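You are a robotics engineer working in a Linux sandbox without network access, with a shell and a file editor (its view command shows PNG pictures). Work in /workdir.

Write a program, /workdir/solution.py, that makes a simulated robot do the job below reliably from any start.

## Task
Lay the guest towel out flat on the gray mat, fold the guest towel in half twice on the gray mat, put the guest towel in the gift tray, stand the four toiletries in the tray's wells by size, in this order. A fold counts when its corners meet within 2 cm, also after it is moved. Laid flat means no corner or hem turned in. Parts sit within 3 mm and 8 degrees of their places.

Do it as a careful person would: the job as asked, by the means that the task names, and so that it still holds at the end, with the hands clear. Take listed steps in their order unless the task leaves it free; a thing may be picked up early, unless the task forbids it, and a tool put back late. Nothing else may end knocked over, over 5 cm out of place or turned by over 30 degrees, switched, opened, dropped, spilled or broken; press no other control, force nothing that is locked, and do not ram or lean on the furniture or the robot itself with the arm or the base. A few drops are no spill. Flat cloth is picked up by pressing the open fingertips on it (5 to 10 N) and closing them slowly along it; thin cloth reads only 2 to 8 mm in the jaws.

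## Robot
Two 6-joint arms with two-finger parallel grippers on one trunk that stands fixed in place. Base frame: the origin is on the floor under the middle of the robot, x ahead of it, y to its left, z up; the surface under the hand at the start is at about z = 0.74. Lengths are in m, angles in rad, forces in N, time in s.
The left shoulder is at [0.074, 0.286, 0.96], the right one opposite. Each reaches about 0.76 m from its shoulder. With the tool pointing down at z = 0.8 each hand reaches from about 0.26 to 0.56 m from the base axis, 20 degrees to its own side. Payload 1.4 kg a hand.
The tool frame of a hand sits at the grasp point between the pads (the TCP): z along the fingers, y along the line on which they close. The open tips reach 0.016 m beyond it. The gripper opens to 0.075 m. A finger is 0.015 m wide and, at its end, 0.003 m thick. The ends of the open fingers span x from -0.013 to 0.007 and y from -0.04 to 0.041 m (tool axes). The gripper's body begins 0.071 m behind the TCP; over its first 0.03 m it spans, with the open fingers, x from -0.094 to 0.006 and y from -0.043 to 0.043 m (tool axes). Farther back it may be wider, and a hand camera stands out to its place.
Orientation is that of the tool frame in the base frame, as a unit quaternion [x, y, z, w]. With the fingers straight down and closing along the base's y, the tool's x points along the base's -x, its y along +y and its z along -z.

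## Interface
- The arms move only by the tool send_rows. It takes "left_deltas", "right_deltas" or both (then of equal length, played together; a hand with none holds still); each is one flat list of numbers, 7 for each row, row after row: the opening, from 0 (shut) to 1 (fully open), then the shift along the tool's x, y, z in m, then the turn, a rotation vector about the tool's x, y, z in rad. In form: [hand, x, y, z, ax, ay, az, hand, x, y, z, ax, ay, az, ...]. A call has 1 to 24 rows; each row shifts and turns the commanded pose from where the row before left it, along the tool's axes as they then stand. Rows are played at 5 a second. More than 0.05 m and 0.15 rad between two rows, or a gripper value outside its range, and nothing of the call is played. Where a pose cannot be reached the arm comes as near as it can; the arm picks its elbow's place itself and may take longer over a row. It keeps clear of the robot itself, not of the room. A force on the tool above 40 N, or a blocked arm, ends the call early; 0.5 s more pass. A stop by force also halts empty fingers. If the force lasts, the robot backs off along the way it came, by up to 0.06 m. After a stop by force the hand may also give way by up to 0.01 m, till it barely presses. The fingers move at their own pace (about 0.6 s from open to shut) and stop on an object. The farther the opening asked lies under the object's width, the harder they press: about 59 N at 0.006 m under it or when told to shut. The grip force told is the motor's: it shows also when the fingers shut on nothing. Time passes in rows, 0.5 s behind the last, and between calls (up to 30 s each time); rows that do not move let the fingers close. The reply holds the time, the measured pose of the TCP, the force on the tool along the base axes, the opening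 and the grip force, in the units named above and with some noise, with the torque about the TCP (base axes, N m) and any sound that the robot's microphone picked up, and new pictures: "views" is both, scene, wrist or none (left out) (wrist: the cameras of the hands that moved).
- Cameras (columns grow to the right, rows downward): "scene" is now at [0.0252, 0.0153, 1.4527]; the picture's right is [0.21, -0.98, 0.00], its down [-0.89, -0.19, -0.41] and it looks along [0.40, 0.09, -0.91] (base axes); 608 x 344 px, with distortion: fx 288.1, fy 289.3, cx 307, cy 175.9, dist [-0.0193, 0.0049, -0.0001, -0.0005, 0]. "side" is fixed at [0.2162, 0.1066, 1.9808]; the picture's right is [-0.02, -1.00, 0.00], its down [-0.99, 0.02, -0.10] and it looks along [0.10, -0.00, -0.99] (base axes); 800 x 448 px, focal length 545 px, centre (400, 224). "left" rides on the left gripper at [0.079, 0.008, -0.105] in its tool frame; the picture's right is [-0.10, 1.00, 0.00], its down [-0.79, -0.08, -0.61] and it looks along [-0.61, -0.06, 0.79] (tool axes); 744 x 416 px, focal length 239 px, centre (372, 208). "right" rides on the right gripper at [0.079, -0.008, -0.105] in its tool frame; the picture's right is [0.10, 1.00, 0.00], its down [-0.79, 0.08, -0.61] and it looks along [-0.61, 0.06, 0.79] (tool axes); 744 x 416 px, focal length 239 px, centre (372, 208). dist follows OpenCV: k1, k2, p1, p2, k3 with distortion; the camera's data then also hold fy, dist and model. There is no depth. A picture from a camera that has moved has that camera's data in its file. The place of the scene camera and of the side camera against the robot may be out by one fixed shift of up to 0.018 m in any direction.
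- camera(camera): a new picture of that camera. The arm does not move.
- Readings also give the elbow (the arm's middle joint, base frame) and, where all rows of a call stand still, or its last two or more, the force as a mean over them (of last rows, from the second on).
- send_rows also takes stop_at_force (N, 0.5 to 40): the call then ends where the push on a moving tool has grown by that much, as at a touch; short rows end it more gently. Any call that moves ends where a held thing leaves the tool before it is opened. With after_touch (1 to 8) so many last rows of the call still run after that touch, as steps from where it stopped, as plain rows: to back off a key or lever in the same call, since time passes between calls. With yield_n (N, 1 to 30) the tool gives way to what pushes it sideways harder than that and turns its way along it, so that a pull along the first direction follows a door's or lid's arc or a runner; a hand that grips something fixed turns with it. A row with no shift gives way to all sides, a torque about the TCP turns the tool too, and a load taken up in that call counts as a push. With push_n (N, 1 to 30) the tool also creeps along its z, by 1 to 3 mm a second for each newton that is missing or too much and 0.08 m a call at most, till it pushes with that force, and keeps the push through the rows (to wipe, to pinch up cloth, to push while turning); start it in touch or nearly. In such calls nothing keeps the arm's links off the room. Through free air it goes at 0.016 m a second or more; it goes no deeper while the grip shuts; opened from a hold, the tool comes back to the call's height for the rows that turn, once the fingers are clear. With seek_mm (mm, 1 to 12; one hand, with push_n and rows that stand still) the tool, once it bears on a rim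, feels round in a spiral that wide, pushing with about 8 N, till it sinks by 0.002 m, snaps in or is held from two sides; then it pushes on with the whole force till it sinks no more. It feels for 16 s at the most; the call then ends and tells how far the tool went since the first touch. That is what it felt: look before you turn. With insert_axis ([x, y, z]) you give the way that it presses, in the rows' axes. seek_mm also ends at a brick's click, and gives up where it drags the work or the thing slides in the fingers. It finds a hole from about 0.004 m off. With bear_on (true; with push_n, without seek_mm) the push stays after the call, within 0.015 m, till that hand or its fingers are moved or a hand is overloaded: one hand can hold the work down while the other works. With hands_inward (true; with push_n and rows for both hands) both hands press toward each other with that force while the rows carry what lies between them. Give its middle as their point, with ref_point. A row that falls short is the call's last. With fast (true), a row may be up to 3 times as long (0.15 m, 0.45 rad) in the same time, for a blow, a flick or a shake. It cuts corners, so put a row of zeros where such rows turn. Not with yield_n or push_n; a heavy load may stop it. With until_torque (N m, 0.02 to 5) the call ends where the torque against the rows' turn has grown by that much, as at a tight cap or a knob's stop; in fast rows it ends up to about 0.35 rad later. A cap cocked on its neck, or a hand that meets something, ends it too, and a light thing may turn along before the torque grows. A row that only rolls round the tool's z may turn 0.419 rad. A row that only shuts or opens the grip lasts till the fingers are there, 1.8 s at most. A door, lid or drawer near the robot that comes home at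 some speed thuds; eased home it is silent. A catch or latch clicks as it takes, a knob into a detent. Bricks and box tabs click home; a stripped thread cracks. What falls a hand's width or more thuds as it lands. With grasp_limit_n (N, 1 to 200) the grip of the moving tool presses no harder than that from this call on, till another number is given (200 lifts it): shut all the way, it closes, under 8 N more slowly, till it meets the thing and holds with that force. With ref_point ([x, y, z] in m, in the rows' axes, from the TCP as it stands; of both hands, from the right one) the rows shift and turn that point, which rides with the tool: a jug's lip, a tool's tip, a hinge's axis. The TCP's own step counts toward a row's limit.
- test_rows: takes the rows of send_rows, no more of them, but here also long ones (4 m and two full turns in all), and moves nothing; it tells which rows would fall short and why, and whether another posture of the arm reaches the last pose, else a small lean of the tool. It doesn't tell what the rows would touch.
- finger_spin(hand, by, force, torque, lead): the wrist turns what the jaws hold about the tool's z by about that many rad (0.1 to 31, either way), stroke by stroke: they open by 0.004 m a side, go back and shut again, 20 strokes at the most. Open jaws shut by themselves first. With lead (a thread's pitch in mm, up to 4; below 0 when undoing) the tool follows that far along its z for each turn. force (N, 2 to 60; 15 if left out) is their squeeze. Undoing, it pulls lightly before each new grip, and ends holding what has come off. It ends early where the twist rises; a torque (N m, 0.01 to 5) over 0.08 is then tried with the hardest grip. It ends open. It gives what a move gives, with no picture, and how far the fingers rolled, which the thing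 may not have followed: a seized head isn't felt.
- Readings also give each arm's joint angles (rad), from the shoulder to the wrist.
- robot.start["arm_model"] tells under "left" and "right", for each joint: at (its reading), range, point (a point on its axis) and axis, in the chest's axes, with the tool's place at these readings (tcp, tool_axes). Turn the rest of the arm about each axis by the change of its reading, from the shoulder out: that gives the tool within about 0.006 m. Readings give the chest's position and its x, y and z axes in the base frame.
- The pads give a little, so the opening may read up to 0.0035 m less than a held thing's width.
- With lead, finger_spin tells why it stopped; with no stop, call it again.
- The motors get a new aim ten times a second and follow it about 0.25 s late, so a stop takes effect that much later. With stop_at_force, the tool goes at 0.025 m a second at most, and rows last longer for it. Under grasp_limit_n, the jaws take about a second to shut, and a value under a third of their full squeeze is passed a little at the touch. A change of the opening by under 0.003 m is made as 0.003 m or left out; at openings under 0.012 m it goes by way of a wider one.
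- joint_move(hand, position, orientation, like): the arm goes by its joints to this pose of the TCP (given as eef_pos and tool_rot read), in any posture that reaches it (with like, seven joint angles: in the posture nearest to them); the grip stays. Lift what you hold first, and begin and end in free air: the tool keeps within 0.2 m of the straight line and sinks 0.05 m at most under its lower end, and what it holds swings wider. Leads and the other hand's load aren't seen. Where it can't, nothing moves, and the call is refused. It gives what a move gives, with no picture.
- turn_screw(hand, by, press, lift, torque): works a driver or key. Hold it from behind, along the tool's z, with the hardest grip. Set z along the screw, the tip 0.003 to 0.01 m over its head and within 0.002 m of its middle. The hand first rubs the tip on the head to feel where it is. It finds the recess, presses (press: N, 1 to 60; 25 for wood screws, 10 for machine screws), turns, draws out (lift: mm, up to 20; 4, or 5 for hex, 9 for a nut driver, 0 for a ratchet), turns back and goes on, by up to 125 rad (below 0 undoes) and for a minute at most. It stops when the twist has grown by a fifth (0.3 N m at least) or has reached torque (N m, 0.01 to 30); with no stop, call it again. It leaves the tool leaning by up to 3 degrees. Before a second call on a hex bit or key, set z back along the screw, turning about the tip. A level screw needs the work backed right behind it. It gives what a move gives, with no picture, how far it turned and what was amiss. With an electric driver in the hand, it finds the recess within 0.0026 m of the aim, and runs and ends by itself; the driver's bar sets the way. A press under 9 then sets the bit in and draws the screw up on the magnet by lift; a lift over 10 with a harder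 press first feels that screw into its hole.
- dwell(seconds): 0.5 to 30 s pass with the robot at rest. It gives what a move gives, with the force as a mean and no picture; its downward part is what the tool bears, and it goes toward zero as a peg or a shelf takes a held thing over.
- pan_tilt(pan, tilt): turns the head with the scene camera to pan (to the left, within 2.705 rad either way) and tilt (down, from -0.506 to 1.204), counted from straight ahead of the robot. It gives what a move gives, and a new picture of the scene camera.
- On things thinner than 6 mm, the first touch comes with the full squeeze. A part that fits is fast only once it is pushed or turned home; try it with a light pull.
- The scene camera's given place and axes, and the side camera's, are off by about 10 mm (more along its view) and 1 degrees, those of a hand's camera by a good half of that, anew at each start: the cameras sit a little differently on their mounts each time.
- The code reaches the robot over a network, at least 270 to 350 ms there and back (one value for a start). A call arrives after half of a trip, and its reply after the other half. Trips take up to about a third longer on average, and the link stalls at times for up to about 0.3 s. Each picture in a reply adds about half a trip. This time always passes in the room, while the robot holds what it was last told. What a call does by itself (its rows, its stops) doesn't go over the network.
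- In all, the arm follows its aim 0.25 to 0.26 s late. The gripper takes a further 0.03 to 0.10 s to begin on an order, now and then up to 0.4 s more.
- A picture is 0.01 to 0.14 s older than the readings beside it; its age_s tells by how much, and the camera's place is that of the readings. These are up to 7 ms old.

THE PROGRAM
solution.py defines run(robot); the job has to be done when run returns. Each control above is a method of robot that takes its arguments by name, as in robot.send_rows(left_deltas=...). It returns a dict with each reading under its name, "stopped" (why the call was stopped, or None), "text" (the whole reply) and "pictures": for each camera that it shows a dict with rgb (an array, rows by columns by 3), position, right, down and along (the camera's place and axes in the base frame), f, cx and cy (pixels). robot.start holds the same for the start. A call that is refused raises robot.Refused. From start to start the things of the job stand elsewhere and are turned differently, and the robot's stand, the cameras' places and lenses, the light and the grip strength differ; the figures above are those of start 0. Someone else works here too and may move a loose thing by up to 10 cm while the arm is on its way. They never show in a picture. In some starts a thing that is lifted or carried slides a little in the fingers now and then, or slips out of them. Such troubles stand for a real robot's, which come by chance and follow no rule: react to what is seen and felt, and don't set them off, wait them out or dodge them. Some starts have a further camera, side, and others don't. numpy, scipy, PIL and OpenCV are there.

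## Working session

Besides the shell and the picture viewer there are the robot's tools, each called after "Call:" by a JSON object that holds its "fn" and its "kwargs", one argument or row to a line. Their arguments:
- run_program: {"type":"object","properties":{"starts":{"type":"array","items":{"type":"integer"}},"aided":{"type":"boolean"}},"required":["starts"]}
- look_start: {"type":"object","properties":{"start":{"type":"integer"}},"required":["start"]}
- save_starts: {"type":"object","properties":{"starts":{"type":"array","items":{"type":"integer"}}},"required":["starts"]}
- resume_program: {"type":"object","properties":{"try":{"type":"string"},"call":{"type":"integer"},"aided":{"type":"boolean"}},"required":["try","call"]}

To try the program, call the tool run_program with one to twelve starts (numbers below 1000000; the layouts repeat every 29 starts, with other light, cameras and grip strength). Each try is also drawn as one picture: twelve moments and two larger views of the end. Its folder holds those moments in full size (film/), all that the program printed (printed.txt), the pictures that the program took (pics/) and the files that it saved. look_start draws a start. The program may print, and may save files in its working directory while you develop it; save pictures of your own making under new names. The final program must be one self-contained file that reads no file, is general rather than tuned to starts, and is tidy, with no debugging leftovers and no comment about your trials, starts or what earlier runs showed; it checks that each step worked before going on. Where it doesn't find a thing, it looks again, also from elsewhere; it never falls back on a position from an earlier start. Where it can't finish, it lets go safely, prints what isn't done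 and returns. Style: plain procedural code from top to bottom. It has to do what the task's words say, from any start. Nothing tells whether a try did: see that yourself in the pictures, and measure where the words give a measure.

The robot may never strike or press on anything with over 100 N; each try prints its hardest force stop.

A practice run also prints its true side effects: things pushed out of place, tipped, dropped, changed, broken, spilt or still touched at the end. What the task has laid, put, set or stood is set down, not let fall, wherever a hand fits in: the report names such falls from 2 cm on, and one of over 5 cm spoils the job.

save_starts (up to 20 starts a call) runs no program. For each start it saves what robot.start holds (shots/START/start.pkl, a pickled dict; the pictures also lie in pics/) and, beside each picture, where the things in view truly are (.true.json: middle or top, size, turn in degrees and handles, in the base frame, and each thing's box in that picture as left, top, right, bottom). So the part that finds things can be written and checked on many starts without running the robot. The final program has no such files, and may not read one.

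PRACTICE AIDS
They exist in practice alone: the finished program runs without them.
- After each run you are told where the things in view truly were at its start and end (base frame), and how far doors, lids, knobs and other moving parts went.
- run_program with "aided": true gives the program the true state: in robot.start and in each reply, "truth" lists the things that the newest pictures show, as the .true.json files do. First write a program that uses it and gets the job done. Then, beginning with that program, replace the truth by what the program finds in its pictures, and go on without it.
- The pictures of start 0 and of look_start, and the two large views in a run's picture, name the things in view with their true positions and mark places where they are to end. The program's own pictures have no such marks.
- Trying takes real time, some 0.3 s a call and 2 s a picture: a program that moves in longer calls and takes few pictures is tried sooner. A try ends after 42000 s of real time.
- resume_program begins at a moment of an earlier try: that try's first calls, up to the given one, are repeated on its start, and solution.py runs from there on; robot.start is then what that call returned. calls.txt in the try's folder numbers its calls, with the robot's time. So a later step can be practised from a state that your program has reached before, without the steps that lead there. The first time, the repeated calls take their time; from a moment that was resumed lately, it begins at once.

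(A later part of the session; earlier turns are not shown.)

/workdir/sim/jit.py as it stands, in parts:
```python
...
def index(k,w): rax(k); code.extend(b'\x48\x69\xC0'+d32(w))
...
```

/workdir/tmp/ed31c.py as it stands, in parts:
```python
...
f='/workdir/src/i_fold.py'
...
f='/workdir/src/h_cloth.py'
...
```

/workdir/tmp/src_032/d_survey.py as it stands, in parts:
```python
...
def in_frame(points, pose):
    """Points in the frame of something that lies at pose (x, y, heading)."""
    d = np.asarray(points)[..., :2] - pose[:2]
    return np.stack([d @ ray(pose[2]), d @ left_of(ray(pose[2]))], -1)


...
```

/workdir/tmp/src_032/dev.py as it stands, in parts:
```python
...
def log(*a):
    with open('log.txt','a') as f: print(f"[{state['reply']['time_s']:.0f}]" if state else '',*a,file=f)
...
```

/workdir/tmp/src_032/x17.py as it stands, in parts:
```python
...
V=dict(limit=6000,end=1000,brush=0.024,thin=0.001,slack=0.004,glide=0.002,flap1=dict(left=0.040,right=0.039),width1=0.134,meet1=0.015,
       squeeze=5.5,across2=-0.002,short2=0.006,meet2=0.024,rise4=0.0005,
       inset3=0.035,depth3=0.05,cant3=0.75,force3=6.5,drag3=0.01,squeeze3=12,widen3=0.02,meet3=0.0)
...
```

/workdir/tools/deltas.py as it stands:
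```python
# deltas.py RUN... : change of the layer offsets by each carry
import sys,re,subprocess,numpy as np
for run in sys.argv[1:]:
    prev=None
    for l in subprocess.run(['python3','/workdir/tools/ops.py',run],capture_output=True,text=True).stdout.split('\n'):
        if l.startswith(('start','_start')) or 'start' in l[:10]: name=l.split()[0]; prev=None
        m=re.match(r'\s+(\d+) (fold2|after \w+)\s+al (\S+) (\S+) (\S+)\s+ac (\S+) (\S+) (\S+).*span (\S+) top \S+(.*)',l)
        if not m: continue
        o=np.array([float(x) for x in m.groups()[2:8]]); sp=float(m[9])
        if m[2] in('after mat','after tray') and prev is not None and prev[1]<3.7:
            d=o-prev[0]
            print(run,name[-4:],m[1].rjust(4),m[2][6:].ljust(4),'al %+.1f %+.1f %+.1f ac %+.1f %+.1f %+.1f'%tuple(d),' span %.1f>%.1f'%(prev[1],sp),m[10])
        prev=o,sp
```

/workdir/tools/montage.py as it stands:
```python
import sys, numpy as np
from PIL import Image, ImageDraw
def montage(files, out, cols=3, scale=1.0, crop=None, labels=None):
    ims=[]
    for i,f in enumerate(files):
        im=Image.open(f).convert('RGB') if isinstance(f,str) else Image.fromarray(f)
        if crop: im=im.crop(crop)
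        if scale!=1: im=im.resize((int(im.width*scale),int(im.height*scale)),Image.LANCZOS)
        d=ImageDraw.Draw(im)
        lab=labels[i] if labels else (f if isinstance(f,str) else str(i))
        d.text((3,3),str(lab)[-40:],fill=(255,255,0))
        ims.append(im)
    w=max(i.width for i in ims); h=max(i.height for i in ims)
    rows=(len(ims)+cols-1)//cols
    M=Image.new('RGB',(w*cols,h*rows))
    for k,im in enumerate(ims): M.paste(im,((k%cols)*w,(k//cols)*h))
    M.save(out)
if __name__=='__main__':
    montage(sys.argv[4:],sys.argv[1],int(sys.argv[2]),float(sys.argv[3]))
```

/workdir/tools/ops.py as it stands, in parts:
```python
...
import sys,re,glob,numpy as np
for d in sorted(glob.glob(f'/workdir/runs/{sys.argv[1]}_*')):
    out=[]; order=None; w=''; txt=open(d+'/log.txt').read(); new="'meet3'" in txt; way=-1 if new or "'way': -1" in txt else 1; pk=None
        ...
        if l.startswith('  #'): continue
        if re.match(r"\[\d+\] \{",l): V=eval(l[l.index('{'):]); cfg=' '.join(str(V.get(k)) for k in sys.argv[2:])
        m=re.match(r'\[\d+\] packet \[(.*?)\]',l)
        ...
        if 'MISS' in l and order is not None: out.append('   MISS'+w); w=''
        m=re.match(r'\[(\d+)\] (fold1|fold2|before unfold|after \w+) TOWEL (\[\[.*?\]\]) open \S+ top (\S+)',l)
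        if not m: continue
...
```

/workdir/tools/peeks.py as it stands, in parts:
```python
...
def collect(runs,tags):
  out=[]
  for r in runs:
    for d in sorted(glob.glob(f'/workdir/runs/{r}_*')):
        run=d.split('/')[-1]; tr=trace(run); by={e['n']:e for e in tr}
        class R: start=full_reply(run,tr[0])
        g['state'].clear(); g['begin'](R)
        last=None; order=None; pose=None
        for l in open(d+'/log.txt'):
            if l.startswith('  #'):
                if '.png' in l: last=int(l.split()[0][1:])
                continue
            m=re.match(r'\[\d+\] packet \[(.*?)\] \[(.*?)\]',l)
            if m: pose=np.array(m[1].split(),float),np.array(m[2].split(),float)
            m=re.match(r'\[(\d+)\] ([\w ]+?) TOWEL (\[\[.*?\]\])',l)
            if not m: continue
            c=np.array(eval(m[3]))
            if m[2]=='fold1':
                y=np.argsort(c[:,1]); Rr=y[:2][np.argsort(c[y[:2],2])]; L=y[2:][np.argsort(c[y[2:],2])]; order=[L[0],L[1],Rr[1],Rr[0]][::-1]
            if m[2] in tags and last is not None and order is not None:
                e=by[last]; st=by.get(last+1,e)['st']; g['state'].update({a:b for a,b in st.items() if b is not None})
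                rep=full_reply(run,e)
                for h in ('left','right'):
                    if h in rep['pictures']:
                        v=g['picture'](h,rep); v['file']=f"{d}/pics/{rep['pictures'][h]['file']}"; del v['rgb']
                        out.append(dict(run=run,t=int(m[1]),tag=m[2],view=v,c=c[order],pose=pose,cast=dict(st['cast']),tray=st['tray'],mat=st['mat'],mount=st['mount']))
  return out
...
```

```bash
cd /workdir; for d in runs/032_*; do grep -E '^\[[0-9]+\] (packet|fold2 TOWEL|after tray)' $d/log.txt | grep -B1 -E 'fold2 TOWEL|after tray' | grep -v '^--' | paste - - | sed -E 's/TOWEL.*//' | awk -v n=${d: -4} '{print n,$0}' | cut -c1-110; done; cat tools/fl.py | head -20
```

```text
3132 [371] packet [ 0.3352  0.2709 -1.5208] [0.0954 0.0735] 0.95	[371] fold2 
3132 [426] packet [ 0.4168 -0.0882  3.075 ] [0.1008 0.0708] 0.91	[426] after tray 
3195 [876] packet [ 0.3496  0.2469 -1.6201] [0.0991 0.0755] 0.92	[876] fold2 
3195 [945] packet [ 0.4757  0.0196 -3.302 ] [0.1134 0.0703] 0.86	[945] after tray 
3227 [278] packet [ 0.3636  0.2365 -1.6815] [0.0941 0.0722] 0.96	[278] fold2 
3227 [346] packet [0.4185 0.0145 3.0419] [0.0987 0.0688] 0.94	[346] after tray 
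3258 [871] packet [ 0.3647  0.3008 -1.7127] [0.0955 0.0746] 0.93	[871] fold2 
3258 [942] packet [0.499  0.0465 1.478 ] [0.098  0.0777] 0.92	[942] after tray 
3290 [260] packet [ 0.3506  0.2408 -1.5708] [0.099 0.073] 0.95	[260] fold2 
3290 [312] packet [ 0.4314 -0.0468 -3.0394] [0.1312 0.0796] 0.75	[312] after tray 
3321 [933] packet [ 0.3798  0.3253 -1.4464] [0.094  0.0708] 0.93	[933] fold2 
3352 [226] packet [ 0.3994  0.2417 -1.52  ] [0.0971 0.0765] 0.92	[226] fold2 
3352 [278] packet [ 0.506  -0.0304 -3.1557] [0.1057 0.0722] 0.94	[278] after tray 
3384 [265] packet [ 0.3786  0.2422 -1.6791] [0.0933 0.0731] 0.96	[265] fold2 
3384 [320] packet [ 0.5311 -0.0352 -3.1698] [0.0999 0.0707] 0.92	[320] after tray 
3384 [913] packet [ 0.3851  0.2347 -1.6421] [0.0924 0.0722] 0.95	[913] fold2 
3384 [968] packet [ 0.5427 -0.0346 -3.3704] [0.1062 0.0728] 0.88	[968] after tray 
3415 [272] packet [ 0.3765  0.2331 -1.5708] [0.093 0.072] 0.94	[272] fold2 
3415 [323] packet [ 0.5503 -0.0635 -3.4199] [0.1017 0.0728] 0.9	[323] after tray 
3447 [711] packet [ 0.3758  0.2791 -1.6363] [0.0947 0.072 ] 0.96	[711] fold2 
3447 [781] packet [0.4896 0.031  1.8673] [0.0993 0.0778] 0.93	[781] after tray 
3478 [587] packet [ 0.3596  0.2672 -1.6016] [0.0945 0.0706] 0.96	[587] fold2 
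# fl.py RUN_START t0 t1 : plan-view-free montage of scene looks during flattening, with what was done after each
import sys,re
sys.path.insert(0,'/workdir/tools')
from montage import montage
from PIL import Image
import numpy as np
run,t0,t1=sys.argv[1],float(sys.argv[2]),float(sys.argv[3]); fs,labs=[],[]; last=None
for l in open(f'/workdir/runs/{run}/log.txt'):
    if l.startswith('  #'):
        f=re.findall(r"'(\d+_scene\.png)'",l)
        if f: last=f'/workdir/runs/{run}/pics/'+f[-1]
        continue
    m=re.match(r'\[(\d+)\] (\w+)(.*)',l)
    if not m or not t0<=int(m[1])<=t1: continue
    if m[2]=='look':
        fs.append(last); labs.append(m[1]+' open'+re.search(r'open (\S+)',l)[1]); print('\n'+labs[-1],end=' ')
    elif m[2]=='pair': print('pair',*m[3].split()[:3],end='; ')
    elif m[2]=='closed': print(m[3].split()[0][0]+'w%.1f'%(1000*float(re.search(r'\] ([\d.]+)',m[3])[1])),end=' ')
    elif m[2]=='stretch': print('lack%.1f'%(100*float(m[3].split()[1])),end=' ')
    elif m[2] in('anchor','spread','MISS','LOST','FLAT','anew'): print(m[2],end=' ')
```

```bash
cd /workdir; cat > tools/steps.py <<'E'
# steps.py RUN : across / along place of each layer's corner relative to the fingers through fold 2 and the carry (cm)
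import sys,re,glob,numpy as np
sys.path.insert(0,'/workdir'); import solution as m, pickle
from scipy.spatial.transform import Rotation as Rot
for d in sorted(glob.glob(f'/workdir/runs/{sys.argv[1]}_*')):
    order=None; want=sys.argv[2]; fr=None; out=[]
    for l in open(d+'/log.txt'):
        if l.startswith('  #'): continue
        g=re.match(r'\[\d+\] packet \[(.*?)\] \[(.*?)\]',l)
        if g: pk=np.array(g[1].split(),float); half=np.array(g[2].split(),float)
        g=re.match(r'\[\d+\] carry (\w+) (\S+) \[(.*?)\] \[(.*?)\] (\S+) (\S+) \[(.*?)\]',l)
        if g: side=int(g[2]); y0=float(g[3].split()[0]); y1=float(g[4].split()[0]); end=np.array(g[7].split(),float); tray=m.ground is not None; out.append(f'{d[-4:]} {g[1]} {side} '+cfg); start=(pk.copy(),half.copy(),last)
        if re.match(r"\[\d+\] \{",l): V=eval(l[l.index('{'):]); cfg=' '.join(str(V.get(k)) for k in sys.argv[2:])
        g=re.match(r'\[(\d+)\] ([\w ]+) TOWEL (\[\[.*?\]\]) open',l)
        if not g: continue
        c=np.array(eval(g[3]))
        if g[2]=='fold1':
            y=np.argsort(c[:,1]); R=y[:2][np.argsort(c[y[:2],2])]; L=y[2:][np.argsort(c[y[2:],2])]; order=[L[0],L[1],R[1],R[0]][::-1]
        if order is None: continue
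        c=c[order]; f=lambda P:' '.join('%+.1f'%(100*v) for v in P)
        if g[2]=='nipped':
            for name,cc in(('before',start[2]),('nipped',c)):
                o=m.in_frame(cc[:,:2],start[0])-start[1]; out.append(f'   {name:7s} al {f(o[:,0])}  ac {f(o[:,1])}  z {f(cc[:,2]-.743)}')
            on=True
        if g[2] in('over4','opened','after tray','before unfold') and out and on:
            o=m.in_frame(c[:,:2],end)-start[1]; out.append(f'   {g[2][:7]:7s} al {f(o[:,0])}  ac {f(o[:,1])}  z {f(c[:,2]-(.758 if g[2]!="over4" else c[:,2].min()))}')
            if g[2] in('after tray','before unfold'): on=False
        last=c
    if out: print('\n'.join(out))
E
python tools/steps.py 032 depth3 force3 inset3 squeeze3 | head -100
```

```text
3132 left 1 0.05 6.5 0.03 12
   before  al -0.4 -0.8 -0.7 -1.8  ac -1.7 -1.2 -0.6 -0.5  z +0.0 +0.4 +1.6 +2.1
   nipped  al -4.0 -3.4 -2.1 -3.2  ac -1.7 -1.2 -0.9 -0.7  z +0.0 +0.5 +3.5 +3.7
   over4   al -19.0 -18.3 -16.5 -17.2  ac -2.3 -1.7 -1.7 -1.1  z +0.0 +0.6 +3.7 +3.6
   opened  al -4.4 -3.5 -2.8 -4.1  ac -1.9 -1.2 -0.9 -0.2  z +0.9 +2.2 +5.4 +5.9
   after t al -0.3 -0.2 -0.3 -1.5  ac -3.0 -1.9 -1.3 -0.4  z +0.0 +0.2 +1.5 +2.0
3195 left 1 0.05 12 0.03 200
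   before  al -2.0 -2.3 -0.3 -0.7  ac -2.1 -2.2 -1.4 -0.6  z +0.0 +0.5 +0.0 +2.2
   nipped  al -4.4 -4.2 -4.2 -2.5  ac -3.0 -3.1 -2.3 -1.4  z +0.8 +1.1 +0.7 +3.8
   over4   al -16.4 -20.9 -20.8 -18.9  ac -4.9 -1.9 -1.2 -0.0  z +0.0 +14.0 +13.9 +16.8
   opened  al -12.3 -5.6 -5.1 -4.2  ac -5.0 -1.7 -0.7 +0.1  z +0.2 +2.2 +2.1 +5.8
   after t al -12.3 -3.8 -0.7 -1.0  ac -5.0 -2.2 -1.8 -0.7  z +0.2 +0.0 +0.0 +1.0
3227 left 1 0.06 12 0.03 12
   before  al -0.6 -0.9 -0.3 -1.2  ac -0.9 -0.8 -0.3 -0.1  z +0.0 +0.6 +1.0 +2.1
   nipped  al -5.1 -4.7 -2.3 -3.5  ac -1.6 -1.4 -0.9 -0.6  z +0.2 +0.6 +3.7 +4.8
   over4   al -19.4 -18.9 -17.3 -18.5  ac -1.6 -1.3 -0.7 -0.2  z +0.0 +0.8 +4.6 +4.9
   opened  al -6.1 -5.4 -2.7 -3.0  ac -1.6 -1.3 -0.3 +0.1  z +1.0 +1.8 +4.4 +5.2
   after t al -1.2 -0.5 -0.3 -0.7  ac -2.9 -2.0 -1.5 -0.9  z +0.0 +0.2 +0.6 +1.6
3258 left -1 0.05 6.5 0.045 200
   before  al -0.7 -1.7 -1.5 -1.9  ac -2.2 -3.1 -1.8 -0.8  z +0.0 +0.6 +0.8 +1.7
   nipped  al -3.4 -2.8 -3.2 -4.6  ac -2.1 -3.7 -1.9 -1.3  z +0.0 +3.0 +4.0 +5.2
   over4   al -18.5 -18.3 -18.6 -20.7  ac -1.3 -2.6 -1.0 +0.5  z +0.0 +3.3 +3.9 +4.1
   opened  al -2.9 -1.8 -1.3 -2.1  ac -1.6 -3.3 -1.8 +0.6  z +0.1 +2.7 +2.7 +3.6
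   after t al -1.5 -0.9 -0.5 -1.1  ac -1.8 -3.0 -1.5 +0.7  z +0.0 +2.2 +2.1 +2.7
3258 left -1 0.05 6.5 0.045 200
   before  al -1.5 +0.6 +0.7 +0.5  ac -2.6 -4.1 -2.2 -0.2  z +1.5 +1.9 +1.8 +1.7
   nipped  al -3.7 -2.0 -1.4 -1.7  ac -3.2 -4.6 -2.6 -0.4  z +2.2 +4.5 +5.2 +5.5
   over4   al -19.9 -19.7 -19.5 -20.7  ac -3.0 -4.8 -3.4 -1.3  z +0.0 +2.5 +3.7 +4.3
   opened  al -5.2 -4.1 -3.2 -3.9  ac -3.4 -5.0 -3.4 -1.0  z +0.4 +2.4 +3.5 +4.4
3290 left 1 0.06 6.5 0.045 12
   before  al -3.6 -4.4 -0.8 -0.8  ac -1.3 -1.3 -0.1 +0.0  z +0.0 +0.5 +0.0 +0.6
   nipped  al -4.9 -4.5 -4.5 -3.8  ac -2.5 -1.6 -1.5 -0.2  z +0.6 +1.3 +0.0 +0.9
   over4   al -24.1 -20.2 -20.2 -19.4  ac -15.9 -2.5 -2.1 -1.5  z +0.0 +18.9 +17.0 +19.0
   opened  al -22.3 -5.9 -5.1 -4.6  ac -14.8 -2.2 -2.0 -1.3  z -1.4 +1.9 +0.3 +2.1
   after t al -22.3 -5.0 -0.7 -0.2  ac -14.8 -2.3 -2.7 -2.7  z -1.4 +0.0 +0.0 +0.4
3352 left 1 0.06 12 0.045 200
   before  al -1.7 -2.2 -0.3 -0.3  ac -2.1 -1.8 -0.1 +0.1  z +0.0 +0.5 +0.0 +0.8
   nipped  al -5.8 -4.9 -5.0 -4.3  ac -3.0 -2.1 -0.3 -0.3  z +0.3 +2.2 +1.2 +2.1
   over4   al -19.5 -18.4 -18.5 -17.5  ac -3.7 -3.1 -1.2 -1.1  z +0.0 +1.6 +1.0 +2.0
   opened  al -5.7 -5.0 -4.6 -3.3  ac -3.1 -2.3 -0.5 -0.0  z +1.0 +3.1 +2.1 +4.2
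   after t al -2.6 -3.3 -0.7 -0.7  ac -2.2 -2.5 -0.5 -0.2  z +0.0 +0.5 +0.0 +0.6
3352 right -1 0.06 12 0.045 200
   before  al -3.2 -3.8 -1.5 -1.2  ac -2.5 -2.8 -0.7 -0.2  z +1.5 +2.0 +1.5 +1.9
   nipped  al -6.3 -6.1 -5.7 -4.6  ac -3.4 -3.2 -1.0 -0.6  z +2.8 +3.4 +2.5 +3.4
   over4   al -22.3 -22.1 -22.5 -21.2  ac -3.2 -2.8 -0.9 -0.1  z +0.7 +1.2 +0.0 +0.9
   opened  al -6.2 -6.2 -5.2 -4.3  ac -3.5 -3.2 -1.3 -0.7  z +0.7 +1.5 +0.3 +1.3
   before  al -3.5 -3.7 -1.6 -1.4  ac -2.3 -3.5 -1.5 -1.1  z -1.5 -0.9 -1.5 -1.0
3384 left 1 0.05 6.5 0.03 12
   before  al -0.3 -0.3 -0.2 -0.8  ac -1.7 -1.9 -0.6 -0.1  z +0.0 +0.6 +0.5 +1.5
   nipped  al -3.1 -2.5 -2.1 -2.1  ac -1.9 -2.0 -0.6 +0.0  z +0.1 +0.6 +1.2 +4.0
   over4   al -19.0 -18.2 -17.6 -16.1  ac -2.2 -2.2 -0.9 +0.3  z +0.0 +0.7 +1.1 +3.4
   opened  al -4.6 -3.8 -3.5 -2.7  ac -1.6 -1.8 -0.4 +0.5  z +0.3 +1.7 +2.2 +5.2
   after t al -2.5 -1.6 -1.4 -1.2  ac -1.3 -1.6 -0.2 +0.4  z +0.0 +0.6 +0.9 +2.9
3384 left 1 0.05 6.5 0.03 12
   before  al -0.9 -0.4 +0.0 -0.2  ac -2.2 -2.7 -1.1 -0.3  z +1.5 +1.7 +1.5 +2.6
   nipped  al -3.6 -3.3 -3.5 -2.0  ac -2.7 -2.9 -0.8 +0.7  z +2.0 +2.6 +2.1 +4.8
   over4   al -19.5 -19.4 -19.5 -19.1  ac -3.8 -4.2 -2.0 -0.8  z +0.0 +0.5 +0.5 +3.7
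   opened  al -4.0 -3.2 -3.6 -1.5  ac -4.3 -4.5 -2.5 -1.4  z -0.3 -0.1 +0.3 +2.5
   before  al -2.1 -1.3 -0.0 -0.4  ac -3.3 -4.2 -3.1 -2.3  z -1.5 -1.4 -1.5 -0.8
3384 left 1 0.06 12 0.03 12
   before  al -0.1 -0.7 -0.2 -0.6  ac -1.6 -1.5 -1.1 -0.1  z +0.2 +0.7 +1.3 +1.7
   nipped  al -4.4 -4.1 -3.5 -2.8  ac -1.9 -1.8 -1.5 -0.4  z +0.3 +0.7 +1.7 +4.7
   over4   al -18.5 -18.2 -17.2 -15.3  ac -1.9 -1.8 -1.8 -0.5  z +0.0 +0.2 +1.0 +3.6
   opened  al -5.4 -4.9 -4.0 -2.4  ac -1.6 -1.5 -1.1 +0.3  z +1.2 +1.5 +2.4 +5.1
   after t al -2.2 -1.9 -0.7 -0.7  ac -4.1 -3.4 -2.8 -1.3  z +0.2 +0.6 +0.8 +0.9
3415 left 1 0.06 6.5 0.03 200
   before  al -0.7 -1.3 -0.3 -1.2  ac -0.2 -1.2 -1.2 +0.4  z +0.0 +0.6 +1.2 +1.0
   nipped  al -5.7 -4.9 -2.8 -3.4  ac -0.6 -1.6 -1.9 +0.2  z +0.9 +2.0 +4.6 +4.7
   over4   al -18.8 -18.0 -14.8 -15.1  ac -1.9 -3.1 -4.5 -1.8  z +0.0 +0.7 +3.1 +3.1
   opened  al -5.7 -4.8 -3.0 -3.6  ac -1.3 -2.4 -2.2 -0.3  z +1.2 +2.2 +4.2 +6.1
   after t al -0.1 +0.0 +0.7 +0.8  ac -3.6 -4.4 -4.6 -2.2  z +0.0 +1.5 +1.7 +2.6
3447 left -1 0.05 12 0.03 200
   before  al -0.5 -0.6 -0.2 -0.9  ac -0.9 -1.7 -0.9 -0.4  z +0.0 +0.6 +1.0 +1.5
   nipped  al -3.8 -4.1 -3.0 -3.3  ac -0.9 -1.7 -1.0 +0.6  z +1.3 +1.6 +2.6 +4.2
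   over4   al -18.8 -19.0 -18.2 -18.9  ac -1.5 -2.3 -1.5 +0.5  z +0.0 +0.2 +1.2 +2.7
   opened  al -3.8 -3.9 -2.8 -3.9  ac -2.1 -2.7 -1.6 +0.1  z +1.3 +2.0 +3.1 +4.8
   after t al -0.6 +0.3 +0.6 -0.4  ac -0.9 -2.4 -1.6 -0.3  z +0.0 +0.5 +1.4 +1.5
3447 left -1 0.05 12 0.03 200
   before  al -1.7 -0.6 -0.5 -1.6  ac -0.9 -2.3 -1.4 -0.2  z +1.5 +2.0 +2.8 +2.9
   nipped  al -4.2 -4.5 -3.4 -4.7  ac -1.4 -2.5 -1.8 +0.1  z +2.0 +2.7 +3.6 +5.3
   over4   al -19.8 -20.4 -19.9 -21.2  ac -0.5 -1.6 -1.0 +0.9  z +0.0 +0.4 +1.9 +2.4
   opened  al -4.2 -4.9 -4.2 -6.3  ac -1.4 -2.4 -1.6 -0.1  z +1.3 +1.5 +3.3 +4.5
   before  al -1.7 +0.0 -0.0 -0.8  ac +2.0 -2.1 -1.6 -0.7  z -1.5 -1.1 -0.1 +0.1
```

```bash
cd /workdir; cat > tools/f2.py <<'E'
# f2.py RUN : fold 2 step by step; places along the strip and across it relative to L1 before the fold (cm)
import sys,re,glob,numpy as np
for d in sorted(glob.glob(f'/workdir/runs/{sys.argv[1]}_*')):
    on=False
    for l in open(d+'/log.txt'):
        if l.startswith('  #'): continue
        g=re.match(r'\[(\d+)\] ([\w ]+) TOWEL (\[\[.*?\]\]) open',l); f=lambda P:' '.join('%+.1f'%(100*v) for v in P)
        if g:
            c=np.array(eval(g[3]))
            if g[2]=='fold1':
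                y=np.argsort(c[:,1]); R=y[:2][np.argsort(c[y[:2],2])]; L=y[2:][np.argsort(c[y[2:],2])]; order=[L[0],L[1],R[1],R[0]][::-1]
                o=c[order[0],:2]; al=o-c[order[3],:2]; n=np.linalg.norm(al); al/=n; M=np.array([al,[-al[1],al[0]]]).T
            if on and g[2] in('held2','opened','fold2'):
                q=(c[order,:2]-o)@M; s+=f' | {g[2]} '+(f'L1 {f(q[0])} ' if g[2]!='opened' else '')+f'L3 {f(q[2])} L4 {f(q[3])}'
                if g[2]=='fold2': print(s); on=False
        if re.match(r'\[\d+\] fold2 [\d.]+$',l): on=True; s=d[-4:]+' '+l.split()[0]
        if not on: continue
        g=re.match(r'\[\d+\] (far left|edge) \[(.*?)\] (\[.*?\]|None)',l)
        if g: e=None if g[3]=='None' else (np.array(g[3][1:-1].split(),float)-o)@M; last=' saw '+('None' if e is None else f(e))
        g=re.match(r'\[\d+\] closed \w+ \[(.*?)\] ([\d.]+)',l)
        if g: s+=' cl '+f(np.array(g[1].split(),float)[:2]@M)+' w%.1f'%(1000*float(g[2]))
        g=re.match(r'\[\d+\] slip \[(.*?)\] \[(.*?)\]',l)
        if g: s+=last+' tip '+f(np.array(g[1].split(),float)[:2]@M)+' ang '+' '.join('%.2f'%float(v) for v in g[2].split())
E
python tools/f2.py 032
```

```text
3132 [332] cl -0.7 -0.1 w16.7 | held2 L1 -0.6 +0.1 L3 -4.1 +0.2 L4 -6.2 +0.6 saw -0.6 +0.6 tip -0.2 +0.1 ang 0.06 0.75 0.00 | opened L3 -2.5 +0.4 L4 -6.4 +0.4 | fold2 L1 -0.4 +0.2 L3 -0.7 +1.3 L4 -1.8 +1.4
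3195 [837] cl -0.3 +0.1 w9.6 | held2 L1 -0.2 +0.0 L3 -2.9 -1.0 L4 -5.0 -0.2 saw -0.8 -0.2 tip -0.2 +0.1 ang 0.07 0.70 0.00 | opened L3 -2.6 -1.1 L4 -5.8 -0.5 | fold2 L1 +3.1 -0.6 L3 +4.8 -0.0 L4 +4.6 +0.8
3227 [242] cl -0.5 -0.1 w11.9 | held2 L1 -0.5 +0.1 L3 -2.8 -0.4 L4 -5.3 -0.3 saw -0.3 +0.1 tip -0.2 +0.0 ang 0.07 0.75 -0.00 | opened L3 -2.3 -0.4 L4 -5.9 -0.4 | fold2 L1 +5.5 -0.8 L3 +5.8 -0.2 L4 +5.1 +0.2
3258 [832] cl -0.7 -0.1 w12.2 | held2 L1 -0.4 +0.2 L3 -2.7 -0.7 L4 -6.0 -0.0 saw +0.1 -0.2 tip -0.2 +0.1 ang 0.07 0.85 0.05 | opened L3 -2.3 -0.9 L4 -6.4 -0.2 | fold2 L1 +5.4 -1.0 L3 +4.8 -0.4 L4 +4.4 +0.8
3290 [221] cl -0.2 -0.1 w10.1 | held2 L1 -0.5 +0.1 L3 -2.8 -0.5 L4 -5.2 +0.0 saw -0.1 -0.2 tip -0.0 +0.1 ang 0.09 0.75 0.00 | opened L3 -2.5 -0.6 L4 -5.9 -0.2 | fold2 L1 +1.6 -0.2 L3 +4.5 +0.7 L4 +4.5 +0.8
3321 [897] cl -0.9 +0.7 w8.6 | held2 L1 -1.0 +0.1 L3 -3.4 -1.1 L4 -6.3 -0.2 saw -0.9 +0.1 tip -0.1 +0.2 ang 0.10 0.80 0.10 | opened L3 -2.7 -1.4 L4 -6.4 -0.5 | fold2 L1 -1.1 +0.2 L3 -0.8 -1.4 L4 -4.8 -0.1
3352 [187] cl -0.4 -0.3 w12.0 | held2 L1 -0.5 +0.1 L3 -3.5 +0.4 L4 -5.6 +0.6 saw -0.6 -0.1 tip -0.2 +0.2 ang 0.15 0.60 0.00 | opened L3 -2.9 -0.0 L4 -6.3 +0.3 | fold2 L1 +2.8 -0.5 L3 +4.3 +1.4 L4 +4.3 +1.6
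3384 [227] cl -0.7 -0.1 w12.6 | held2 L1 -0.5 +0.1 L3 -2.9 -0.4 L4 -5.6 +0.1 saw -0.7 +0.0 tip -0.2 +0.2 ang 0.08 0.66 0.01 | opened L3 -2.4 -0.5 L4 -6.2 -0.3 | fold2 L1 +4.4 -1.0 L3 +4.7 +0.1 L4 +4.2 +0.6
3384 [870] cl +0.3 -0.1 w10.3 | held2 L1 -0.6 +0.1 L3 -4.2 +0.5 L4 -6.1 +0.3 saw -0.9 +0.1 tip -0.0 +0.2 ang 0.09 0.59 0.00 | opened L3 -3.5 -0.1 L4 -6.5 -0.0 | fold2 L1 +4.8 -0.4 L3 +4.7 +0.1 L4 +4.5 +1.1
3415 [236] cl -0.1 +0.0 w9.0 | held2 L1 -0.7 +0.3 L3 -3.1 -1.3 L4 -5.6 -0.1 saw -0.5 -0.7 tip -0.0 +0.1 ang 0.16 0.65 0.01 | opened L3 -2.8 -1.4 L4 -6.4 -0.1 | fold2 L1 +4.5 -0.3 L3 +4.8 -1.3 L4 +4.1 +0.4
3447 [668] cl -0.7 -0.1 w11.4 | held2 L1 -0.9 +0.4 L3 -3.0 -0.6 L4 -5.8 -0.1 saw -0.6 -0.0 tip -0.1 -0.0 ang 0.11 0.80 0.01 | opened L3 -2.6 -0.6 L4 -6.5 -0.3 | fold2 L1 +4.5 -0.3 L3 +5.0 -0.2 L4 +4.4 +0.4
3478 [545] cl -0.6 -0.2 w12.3 | held2 L1 -0.6 +0.2 L3 -2.8 -0.5 L4 -5.6 +0.0 saw -0.9 -0.6 tip -0.0 +0.2 ang 0.11 0.75 0.01 | opened L3 -2.1 -0.9 L4 -6.0 -0.2 | fold2 L1 +2.0 -0.7 L3 +2.5 -1.3 L4 +1.5 -0.3
```

```bash
cd /workdir; grep -n "slip_out(" tmp/src_029/*.py tmp/src_030b/*.py | cut -c1-160; grep -n "widen2" tmp/src_029/x15.py tmp/src_030b/x16.py | cut -c1-260; for r in 029 030; do python tools/f2.py $r 2>&1 | sed -E 's/ cl [^w]*//; s/saw.*ang [^ ]+/cant/; s/\| opened[^|]*//' | cut -c1-150; done
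```

```text
tmp/src_029/h_cloth.py:179:def slip_out(hand, end, drop, slope, jaw):
tmp/src_029/i_fold.py:121:    slip_out("left", end, 0.011, 0.15, V["jaw2"])
tmp/src_029/i_fold.py:217:        slip_out(hand, end, 0.013, 0.45, V["jaw3"])
tmp/src_030b/h_cloth.py:197:def slip_out(hand, end, drop, slope):
tmp/src_030b/i_fold.py:121:    slip_out("left", end, 0.011, 0.15)
2088 [213]w8.0 | held2 L1 +1.8 +0.1 L3 +0.0 -1.1 L4 -1.2 -0.7 cant 0.40 -0.00 | fold2 L1 +1.8 +0.1 L3 +2.9 -0.8 L4 -0.2 -0.8
2119 [206]w14.4 | held2 L1 -0.8 +0.2 L3 -4.0 -0.2 L4 -5.7 -0.1 cant 0.65 0.01 | fold2 L1 -0.7 +0.2 L3 +0.1 +0.3 L4 -1.1 +0.2
2149 [210]w14.4 | held2 L1 -0.7 +0.2 L3 -3.3 -0.5 L4 -5.7 -0.1 cant 0.80 0.01 | fold2 L1 -0.7 +0.2 L3 -0.0 +0.2 L4 -3.0 +0.3
2180 [752]w9.9 | held2 L1 -0.7 +0.2 L3 -1.9 +1.4 L4 -3.3 +0.5 cant 0.76 0.01 | fold2 L1 -0.7 +0.2 L3 +0.5 +1.5 L4 -1.9 +1.4
2211 [176]w9.4 | held2 L1 -0.4 +0.1 L3 -2.0 +0.0 L4 -4.1 -1.2 cant 0.60 0.01 | fold2 L1 -1.0 +1.8 L3 -37.7 -2.6 L4 -38.2 -1.7
2241 [209]w13.6 | held2 L1 -0.3 +0.0 L3 -4.3 +0.6 L4 -5.3 +0.3 cant 0.75 0.00 | fold2 L1 -0.3 +0.0 L3 +0.6 +1.2 L4 -1.1 +0.8
2271 [448]w10.1 | held2 L1 +0.2 -0.0 L3 -1.3 -1.5 L4 -6.8 +1.9 cant 0.45 0.00 | fold2 L1 +0.2 -0.0 L3 +0.4 -1.8 L4 -6.8 +1.9
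2302 [206]w13.1 | held2 L1 -0.3 -0.1 L3 -4.0 -0.1 L4 -4.4 -1.1 cant 0.60 -0.01 | fold2 L1 -0.3 -0.1 L3 +0.7 +0.1 L4 -2.9 +0.2
2334 [676]w14.9 | held2 L1 -0.8 +0.2 L3 -2.6 -0.8 L4 -5.7 -0.2 cant 0.75 0.01 | fold2 L1 +2.3 -0.2 L3 +5.0 -0.2 L4 +4.1 +0.5
2365 [206]w5.1 | held2 L1 -0.1 -0.1 L3 -1.6 -0.5 L4 -4.1 -0.3 cant 0.40 0.00 | fold2 L1 -0.3 +0.0 L3 +0.8 -0.2 L4 -1.5 -0.3
2426 [204]w16.2 | held2 L1 -0.6 -0.2 L3 -3.2 -0.8 L4 -5.2 -0.3 cant 0.65 0.00 | fold2 L1 -21.1 +0.9 L3 -30.9 -22.9 L4 -36.6 -23.9
2440 [587]w15.5 | held2 L1 -0.4 +0.1 L3 -4.4 +0.9 L4 -6.0 +0.5 cant 0.60 0.00 | fold2 L1 -0.6 +0.2 L3 +0.2 +1.7 L4 -1.4 +1.8
2471 [472]w13.6 | held2 L1 -0.6 +0.0 L3 -5.4 +1.0 L4 -5.9 -1.5 cant 0.40 0.00 | fold2 L1 +2.4 -0.5 L3 +6.1 -0.1 L4 +3.0 -1.7
2514 [214]w13.3 | held2 L1 -0.9 +0.2 L3 -4.7 +0.6 L4 -5.5 +0.0 cant 0.60 0.06 | fold2 L1 -0.9 +0.2 L3 -0.9 +1.5 L4 -2.6 +1.7
2514 [572]w12.5 | held2 L1 -1.7 +0.3 L3 -3.2 +0.8 L4 -4.0 -1.9 cant 0.80 0.04 | fold2 L1 -1.5 +0.4 L3 -0.9 +1.3 L4 -2.1 -0.3
2546 [543]w11.9 | held2 L1 -0.6 +0.1 L3 -2.0 -0.4 L4 -3.4 -1.7 cant 0.70 0.01 | fold2 L1 -0.7 +0.2 L3 -0.2 +0.6 L4 -1.1 +0.2
2546 [862]w16.7 | held2 L1 -0.4 +0.1 L3 -2.3 -1.2 L4 -6.2 -0.3 cant 0.90 0.00 | fold2 L1 -0.3 +0.0 L3 +0.0 +0.0 L4 -1.8 +0.4
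2578 [298]w16.0 | held2 L1 -0.4 -0.1 L3 -2.4 -1.6 L4 -4.8 -1.2 cant 0.65 0.01 | fold2 L1 -0.4 -0.1 L3 +0.8 -0.4 L4 -0.6 -0.8
2578 [849]w14.3 | held2 L1 -0.6 +0.1 L3 -5.2 -1.2 L4 -6.7 -0.4 cant 0.85 0.01 | fold2 L1 +1.5 +0.0 L3 +5.8 -1.0 L4 +3.6 +0.8
2608 [224]w13.7 | held2 L1 -0.8 +0.4 L3 -3.1 -0.5 L4 -5.9 -1.3 cant 0.80 0.00 | fold2 L1 +4.5 -0.5 L3 +5.4 -0.0 L4 +4.1 -0.7
2608 [592]w13.9 | held2 L1 -0.5 +0.2 L3 -4.8 -0.0 L4 -6.0 +0.5 cant 0.80 0.00 | fold2 L1 -0.8 +0.4 L3 -0.4 +0.4 L4 -1.6 +0.9
2611 [263]w14.9 | held2 L1 -0.7 +0.2 L3 -3.8 -0.2 L4 -6.3 -0.0 cant 0.76 0.00 | fold2 L1 -0.6 +0.2 L3 -0.4 +1.2 L4 -1.9 +0.4
2611 [603]w6.6 | held2 L1 -0.3 +0.1 L3 -2.4 -1.5 L4 -3.6 -0.5 cant 0.45 0.00 | fold2 L1 -0.1 +0.4 L3 +1.3 -0.6 L4 -0.7 +1.2
2611 [1007]w12.5 | held2 L1 -0.3 +0.1 L3 -4.6 +1.8 L4 -5.9 +1.6 cant 0.75 0.01 | fold2 L1 -0.4 +0.1 L3 -0.1 +2.2 L4 -1.6 +2.1
2651 [396]w12.9 | held2 L1 -0.5 +0.0 L3 -2.1 +0.0 L4 -3.8 -0.4 cant 0.71 -0.00 | fold2 L1 -0.9 +0.3 L3 +0.4 +0.4 L4 -1.7 +0.6
2681 [226]w11.5 | held2 L1 -0.2 +0.0 L3 -4.1 +0.0 L4 -5.4 -0.3 cant 0.80 0.00 | fold2 L1 +4.3 -0.2 L3 +5.4 +0.0 L4 +3.7 +0.2
2681 [667]w13.3 | held2 L1 -0.8 +0.4 L3 -3.1 -0.5 L4 -5.3 -1.3 cant 0.56 0.01 | fold2 L1 +3.6 -1.5 L3 +4.4 +0.1 L4 +4.2 -0.9
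2719 [286]w15.6 | held2 L1 -0.9 +0.3 L3 -3.1 -0.6 L4 -6.4 -1.1 cant 0.80 0.01 | fold2 L1 -1.1 +0.4 L3 -0.5 +1.1 L4 -2.0 -0.7
2750 [304]w12.4 | held2 L1 -1.1 +0.5 L3 -5.3 +1.8 L4 -6.0 -1.3 cant 0.80 0.21 | fold2 L1 -1.1 +0.5 L3 +0.2 +1.9 L4 -1.6 -1.0
2764 [288]w10.1 | held2 L1 -0.6 +0.3 L3 -2.1 -0.6 L4 -4.1 -1.0 cant 0.75 0.00 | fold2 L1 -0.8 +0.4 L3 +0.0 -0.7 L4 -2.7 -1.1
2764 [744]w14.8 | held2 L1 -0.6 +0.1 L3 -4.8 +0.0 L4 -5.2 +0.3 cant 0.35 0.01 | fold2 L1 -0.6 +0.1 L3 -0.4 -0.3 L4 -4.6 +0.6
```

```bash
cd /workdir; sed -n 197,208p tmp/src_030b/h_cloth.py | cut -c1-200; for r in 029 030; do for d in runs/${r}_*; do grep -E "^\[[0-9]+\] (slip |fold2 [0-9.]+$)|^  #.*send_rows" $d/log.txt | awk -v n=${d: -4} '/\] fold2 /{f=1;t=$1} f&&/\] slip /{s=1;w=$NF;next} s&&/send_rows/{match($0,/ w[0-9.]+/); print n,t,"w",w,"->",substr($0,RSTART,RLENGTH); s=0;f=0}'; done; done | paste - - - | column -t; python tools/ops.py 030 | grep -E "start|fold1|fold2" | grep -B1 fold2 | grep fold1 | sed -E 's/.*moves\(([^ ]+) .*/\1/' | tr '\n' ' '
```

```text
def slip_out(hand, end, drop, slope):
    """Lower the slanted fingers so far, raise the upper one, and draw them out from under the edge that they hold."""
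    p, R = state["aim"][hand]
    log("slip", fingertip(hand) - at(end["spot"], end["floor"]), grip_angles(measured(hand)[1]), grip_width(hand))
    jaw, loose = grip_width(hand) + 0.012, p - UP * drop + R[:, 1] * np.sign(R[2, 1]) * 0.006
    move({hand: [step(p - UP * drop, rows=3), step(loose, jaw=jaw, rows=3), step(rows=2)]}, views=DEV_VIEWS)
    tw("opened")
    p = loose + at(-end["inward"], slope) * (end["depth"] + 0.025)
    move({hand: [step(p, rows=9), air_step(hand, p + R[:, 2] * TIP + UP * 0.05, aimed_angles(hand) * [1, 0.5, 1], jaw + 0.02, 3)]})


def stroke(hand, start, end, height):
+0.4 +0.4 +0.3 +1.2 +1.7 +0.8 +1.1 +0.1 +0.8 +0.1 +0.5 +0.7 +0.2 +0.7 +0.3 +1.2 +1.3 +0.8 +0.9 -0.2 bash: column: command not found
```

```bash
cd /workdir; for r in 029 030 032; do for d in runs/${r}_*; do grep -E "^\[[0-9]+\] (slip |fold2 [0-9.]+$)|^  #.*send_rows" $d/log.txt | awk -v n=${d: -4} '/\] fold2 /{f=1;t=$1} f&&/\] slip /{s=1;w=$NF;next} s&&/send_rows/{match($0,/ w[0-9.]+/); print n,t,w,substr($0,RSTART,RLENGTH); s=0;f=0}'; done; done | paste - - - -
```

```text
2088 [213] 0.0053  w0.0217	2119 [206] 0.0132  w0.02	2149 [210] 0.014  w0.0212	2180 [752] 0.0054  w0.0221
2211 [176] 0.0062  w0.0215	2241 [209] 0.0091  w0.0222	2271 [448] 0.0032  w0.022	2302 [206] 0.0065  w0.0223
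2334 [676] 0.0145  w0.0215	2365 [206] 0.0054  w0.0216	2426 [204] 0.0161  w0.0221	2440 [587] 0.0162  w0.0277
2471 [472] 0.0092  w0.0212	2514 [214] 0.0129  w0.025	2514 [572] 0.0059  w0.0179	2546 [543] 0.0071  w0.019
2546 [862] 0.0163  w0.0286	2578 [298] 0.0156  w0.0279	2578 [849] 0.0099  w0.0221	2608 [224] 0.0074  w0.0194
2608 [592] 0.0095  w0.0216	2611 [263] 0.0149  w0.0274	2611 [603] 0.0076  w0.0191	2611 [1007] 0.0116  w0.0238
2651 [396] 0.0074  w0.0192	2681 [226] 0.008  w0.0206	2681 [667] 0.008  w0.0203	2719 [286] 0.0148  w0.0269
2750 [304] 0.01  w0.022	2764 [288] 0.0055  w0.0174	2764 [744] 0.0117  w0.0239	3132 [332] 0.0165  w0.0286
3195 [837] 0.0064  w0.0183	3227 [242] 0.008  w0.0199	3258 [832] 0.0088  w0.0209	3290 [221] 0.0066  w0.0182
3321 [897] 0.008  w0.0202	3352 [187] 0.008  w0.0202	3384 [227] 0.0088  w0.0209	3384 [870] 0.0067  w0.0187
3415 [236] 0.0082  w0.0204	3447 [668] 0.008  w0.0199	3478 [545] 0.0084  w0.0204	
```

```bash
cd /workdir; python tools/deltas.py 028 029 030 2>&1 | cut -c1-170 | head -50
```

```text
028 1743  338 tray al +1.0 +0.6 -0.6 ac -0.1 +0.0 +0.2  span 1.6>3.2  w8.6
028 1743  385 tray al +0.6 +0.7 +1.0 ac -0.7 -0.8 -0.3  span 3.2>3.0  w9.2
028 1791  307 tray al +2.1 +1.9 +3.3 ac -1.4 -0.7 -1.2  span 1.9>2.7  w8.9 cant0.75
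028 1791  350 tray al +2.6 -8.9 -7.7 ac +1.5 +20.0 +22.2  span 2.7>23.0  w12.9 cant0.76
028 1866  327 tray al +3.3 -1.0 -0.1 ac +0.7 -21.5 -22.9  span 3.6>23.8  w20.5 cant0.14
028 1886  297 tray al +1.0 +1.7 +2.6 ac +0.1 -0.2 +0.0  span 2.8>1.8  w16.0 cant0.61
028 1886  348 tray al +4.9 +6.3 +6.5 ac -0.5 -0.6 -0.6  span 1.8>6.8  w15.6 cant0.61
028 1926  306 tray al +2.9 +3.0 +3.6 ac +0.2 -0.3 +0.4  span 2.5>3.3  w19.1
028 1968  339 tray al +0.8 +1.5 +1.9 ac +0.1 -0.4 +0.7  span 1.8>2.2  w13.2 cant0.76
028 1968  383 tray al -0.2 +4.7 +5.2 ac +0.5 +0.2 -0.5  span 2.2>6.8  w17.8 cant0.75
028 2000  320 tray al +0.7 -2.8 -2.5 ac -21.6 -22.3 -24.2  span 1.8>24.4  w20.3 cant0.21
028 2048  318 tray al +1.6 +1.7 +2.9 ac -2.4 -2.4 -2.3  span 2.2>2.6  w16.2 cant0.27
029 2088  318 mat  al +0.7 +0.6 +0.8 ac +0.1 -0.4 -0.4  span 2.5>2.3  w16.3 cant0.76
029 2088  376 mat  al +14.1 +13.4 +13.3 ac -1.9 -1.5 -1.3  span 2.2>15.4  (0.6,0.005,0.062,'pin') w16.7
029 2119  292 mat  al +0.5 +1.3 +1.0 ac +0.2 +0.7 +1.2  span 1.2>2.2  (0.6,0.005,0.062,'pin') w12.4
029 2119  346 mat  al +8.9 +9.0 +8.9 ac -3.6 -2.6 -2.6  span 2.3>11.2  (0.0,0.045,0.05,'slip') w12.0 cant0.75
029 2149  288 mat  al +0.6 +0.9 +2.1 ac +0.3 +0.1 +0.7  span 3.0>1.9  (0.0,0.045,0.05,'slip') w15.2 cant0.76
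029 2149  344 mat  al -1.6 -1.6 -1.8 ac +0.6 +0.8 +0.4  span 1.9>2.5  (0.0,0.027,0.05,'pin') w17.6
029 2149  399 mat  al +1.0 +0.9 +1.0 ac +0.3 +0.0 +0.7  span 2.2>2.1  (0.6,0.005,0.062,'slip') w16.8 cant0.75
029 2149  460 mat  al +0.7 +0.4 +0.2 ac -0.1 +0.1 +0.3  span 2.0>2.4  (0.3,0.015,0.062,'slip') w15.2 cant0.76
029 2149  519 mat  al +12.7 +12.9 +13.3 ac -0.7 -0.8 -1.5  span 2.3>14.1  (0.0,0.027,0.05,'slip') w16.8 cant0.76
029 2241  300 mat  al +1.3 +2.3 +2.7 ac +0.3 +0.5 +1.1  span 1.7>3.5  (0.3,0.015,0.062,'slip') w13.6 cant0.76
029 2241  360 mat  al +1.2 +1.0 +1.3 ac -4.5 -4.5 -4.0  span 3.5>5.0  (0.0,0.027,0.05,'slip') w12.8 cant0.76
029 2302  293 mat  al +0.0 +0.0 +0.1 ac +1.2 +0.8 +2.7  span 3.6>4.0  (0.6,0.005,0.062,'pin') w13.1
029 2302  473 mat  al +0.7 +0.1 +0.0 ac -0.7 -0.9 -0.1  span 3.3>4.0  (0.6,0.005,0.062,'slip') w14.8 cant0.76
029 2365  310 mat  al +2.1 +2.1 +1.9 ac -1.8 -4.8 -4.4  span 2.2>6.0  w18.6
030 2514  676 mat  al -0.3 +0.0 +1.0 ac -4.0 -3.6 -3.7  span 1.9>4.8  (0.0,0.02,0.06,0.065,0.025,0.45,15) w23.8
030 2546  652 mat  al +0.2 +4.0 +6.2 ac +0.3 -5.2 -6.4  span 1.6>8.6  (0.3,0.025,0.028,0.06,0.008,0.45,15) w12.6
030 2546  973 mat  al +4.2 +13.9 +16.3 ac -2.1 -1.6 -4.8  span 2.1>17.0  (0.0,0.03,0.035,0.06,0.025,0.2,200) w8.5
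030 2608  336 mat  al +4.1 +4.8 +3.8 ac +3.4 +5.8 +5.2  span 1.1>8.6  (0.6,0.016,0.016,0.06,0.012,0.45,200) w7.6
030 2608  721 mat  al +0.0 -0.2 -0.7 ac -0.1 -0.3 -0.5  span 1.6>2.0  w23.0
030 2608  774 mat  al +3.2 +3.1 +3.6 ac +0.7 +0.9 +0.8  span 2.0>3.9  (0.0,0.022,0.035,0.065,0.025,0.45,15) w23.0
030 2611  729 mat  al -0.2 +2.3 +4.5 ac -0.5 -3.7 -3.5  span 1.9>4.2  w17.5
030 2651  506 mat  al +1.8 +2.1 +2.7 ac +0.3 +0.5 +0.4  span 1.4>3.4  (0.0,0.022,0.035,0.065,0.025,0.45,15) w26.3
030 2651  557 mat  al -1.6 -2.0 -2.2 ac -0.6 -0.8 -1.4  span 3.4>1.4  (0.6,0.022,0.022,0.07,0.025,0.45,15) w22.6
030 2651  612 tray al +4.7 +6.1 +6.8 ac +10.5 +10.9 +10.7  span 1.4>12.9  (0.0,0.02,0.06,0.065,0.025,0.45,15) w25.5
```

```bash
cd /workdir; python tools/fl.py 032_start3164 229 1012 tmp/a.png; echo; python tools/fl.py 032_start3321 0 823 tmp/b.png
```

```text
242 open0.53 pair DB 0.0 0.87; lw5.9 rw5.5 lack0.1 lack-0.2 lack0.1 lack0.7 lack1.5 spread 
297 open0.5 pair BC 0.45 0.2; lw4.8 rw5.0 lack-0.2 lack0.8 lack2.1 spread 
349 open0.5 pair BC 0.3 0.15; lw6.6 rw5.2 lack0.2 lack0.3 lack1.7 spread 
400 open0.5 lw6.4 anchor 
440 open0.45 pair AD -0.24 0.15; lw2.9 rw5.5 lack-0.2 lack0.0 lack-0.3 lack0.2 lack-0.0 lack-0.2 lack0.1 spread 
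500 open0.54 pair DB 0.31 36.97; pair CB 0.6 0.15; lw2.9 rw6.2 lack-0.0 lack0.6 lack1.7 spread 
552 open0.48 pair BC 0.14 0.3; lw2.7 rw4.9 lack-0.3 lack0.1 lack1.0 spread 
604 open0.49 lw4.8 anchor 
647 open0.55 pair BA -0.4 0.8; lw3.6 nodrift anew MISS 
682 open0.53 pair -B 0.24 135.16; pair -B 0.24 125.52; lw6.9 anchor 
724 open0.55 pair -B 1.24 0.0; lw4.2 rw3.6 lack1.0 lack1.9 spread 
791 open0.75 pair BC -0.18 15.03; pair BC -0.18 49.45; pair D- 1.08 75.57; pair -B 1.29 12.91; 
813 open0.75 pair BC -0.18 15.03; pair BC -0.18 49.45; pair D- 1.12 78.52; pair -B 1.33 12.91; 
835 open0.75 pair BC -0.18 15.03; pair BC -0.18 49.45; pair D- 1.08 75.57; pair -B 1.29 12.91; MISS 
848 open0.75 pair BC -0.38 15.03; pair BC -0.38 49.45; pair D- 1.2 75.96; pair -B 1.39 12.91; 
870 open0.75 pair BC -0.38 15.03; pair BC -0.38 49.45; pair D- 1.2 77.2; pair -B 1.36 12.91; 
891 open0.75 pair BC -0.38 15.03; pair BC -0.38 49.45; pair D- 1.21 75.96; pair -B 1.39 12.91; MISS 
906 open0.75 pair BC -0.38 15.03; pair BC -0.38 48.68; pair D- 1.08 75.57; pair -B 1.29 12.91; 
928 open0.75 pair BC -0.38 15.03; pair BC -0.38 49.45; pair D- 1.08 75.57; pair -B 1.29 12.91; 
950 open0.75 pair BC -0.38 15.03; pair BC -0.38 49.45; pair D- 1.2 75.96; pair -B 1.39 12.91; MISS 
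964 open0.75 lw4.5 
1012 open0.34 


14 open0.31 lw2.9 anchor 
52 open0.64 pair BC 0.43 11.64; 
68 open0.65 pair BC 0.81 15.77; 
84 open0.64 pair -C 2.32 0.35; lw4.8 rw0.0 rw4.1 lack-0.3 lack0.0 lack0.9 spread 
156 open0.93 pair DA -0.09 71.12; pair -C 1.22 1.01; lw5.3 rw4.3 lack-0.1 lack0.1 lack0.7 lack0.5 lack0.6 lack1.5 spread 
215 open0.88 pair DA -0.46 65.16; pair -C 1.01 1.05; lw6.5 rw5.2 lack-0.4 lack0.2 lack0.6 lack0.6 lack1.3 spread 
271 open0.84 pair DA -0.2 70.94; pair -C 0.33 15.0; 
288 open0.83 pair DA -0.2 67.16; pair -C 0.32 0.5; lw4.4 rw6.0 lack-0.5 lack-0.3 lack0.3 lack-0.0 lack0.1 lack1.2 spread 
345 open0.79 pair DA -0.7 72.65; pair -C 0.93 0.97; lw4.6 rw5.4 lack-0.0 lack0.4 lack0.9 spread 
399 open0.76 lw4.3 anchor 
441 open0.5 lw6.2 anchor 
484 open0.45 pair BA -0.09 12.01; pair A- 0.52 11.55; 
498 open0.46 pair A- 0.36 11.03; pair BA 0.38 0.81; lw6.7 nodrift anew MISS 
531 open0.45 pair BA 0.02 0.6; lw6.6 rw6.2 LOST anchor MISS 
600 open0.39 lw5.2 anchor 
641 open0.6 pair CB 0.9 15.77; pair A- 0.92 0.75; lw4.2 rw6.2 lack-0.3 lack0.3 lack0.4 lack0.2 lack0.1 lack0.8 spread 
700 open0.63 pair CB -0.7 10.54; 
714 open0.65 pair CB -0.2 1.22; lw6.0 rw3.4 lack-0.4 lack-0.1 lack-0.3 lack0.8 lack2.2 spread 
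768 open1.0 pair BC -0.63 0.64; lw6.2 rw4.3 lack-0.6 lack0.0 lack1.4 spread 
823 open1.0 FLAT 
```

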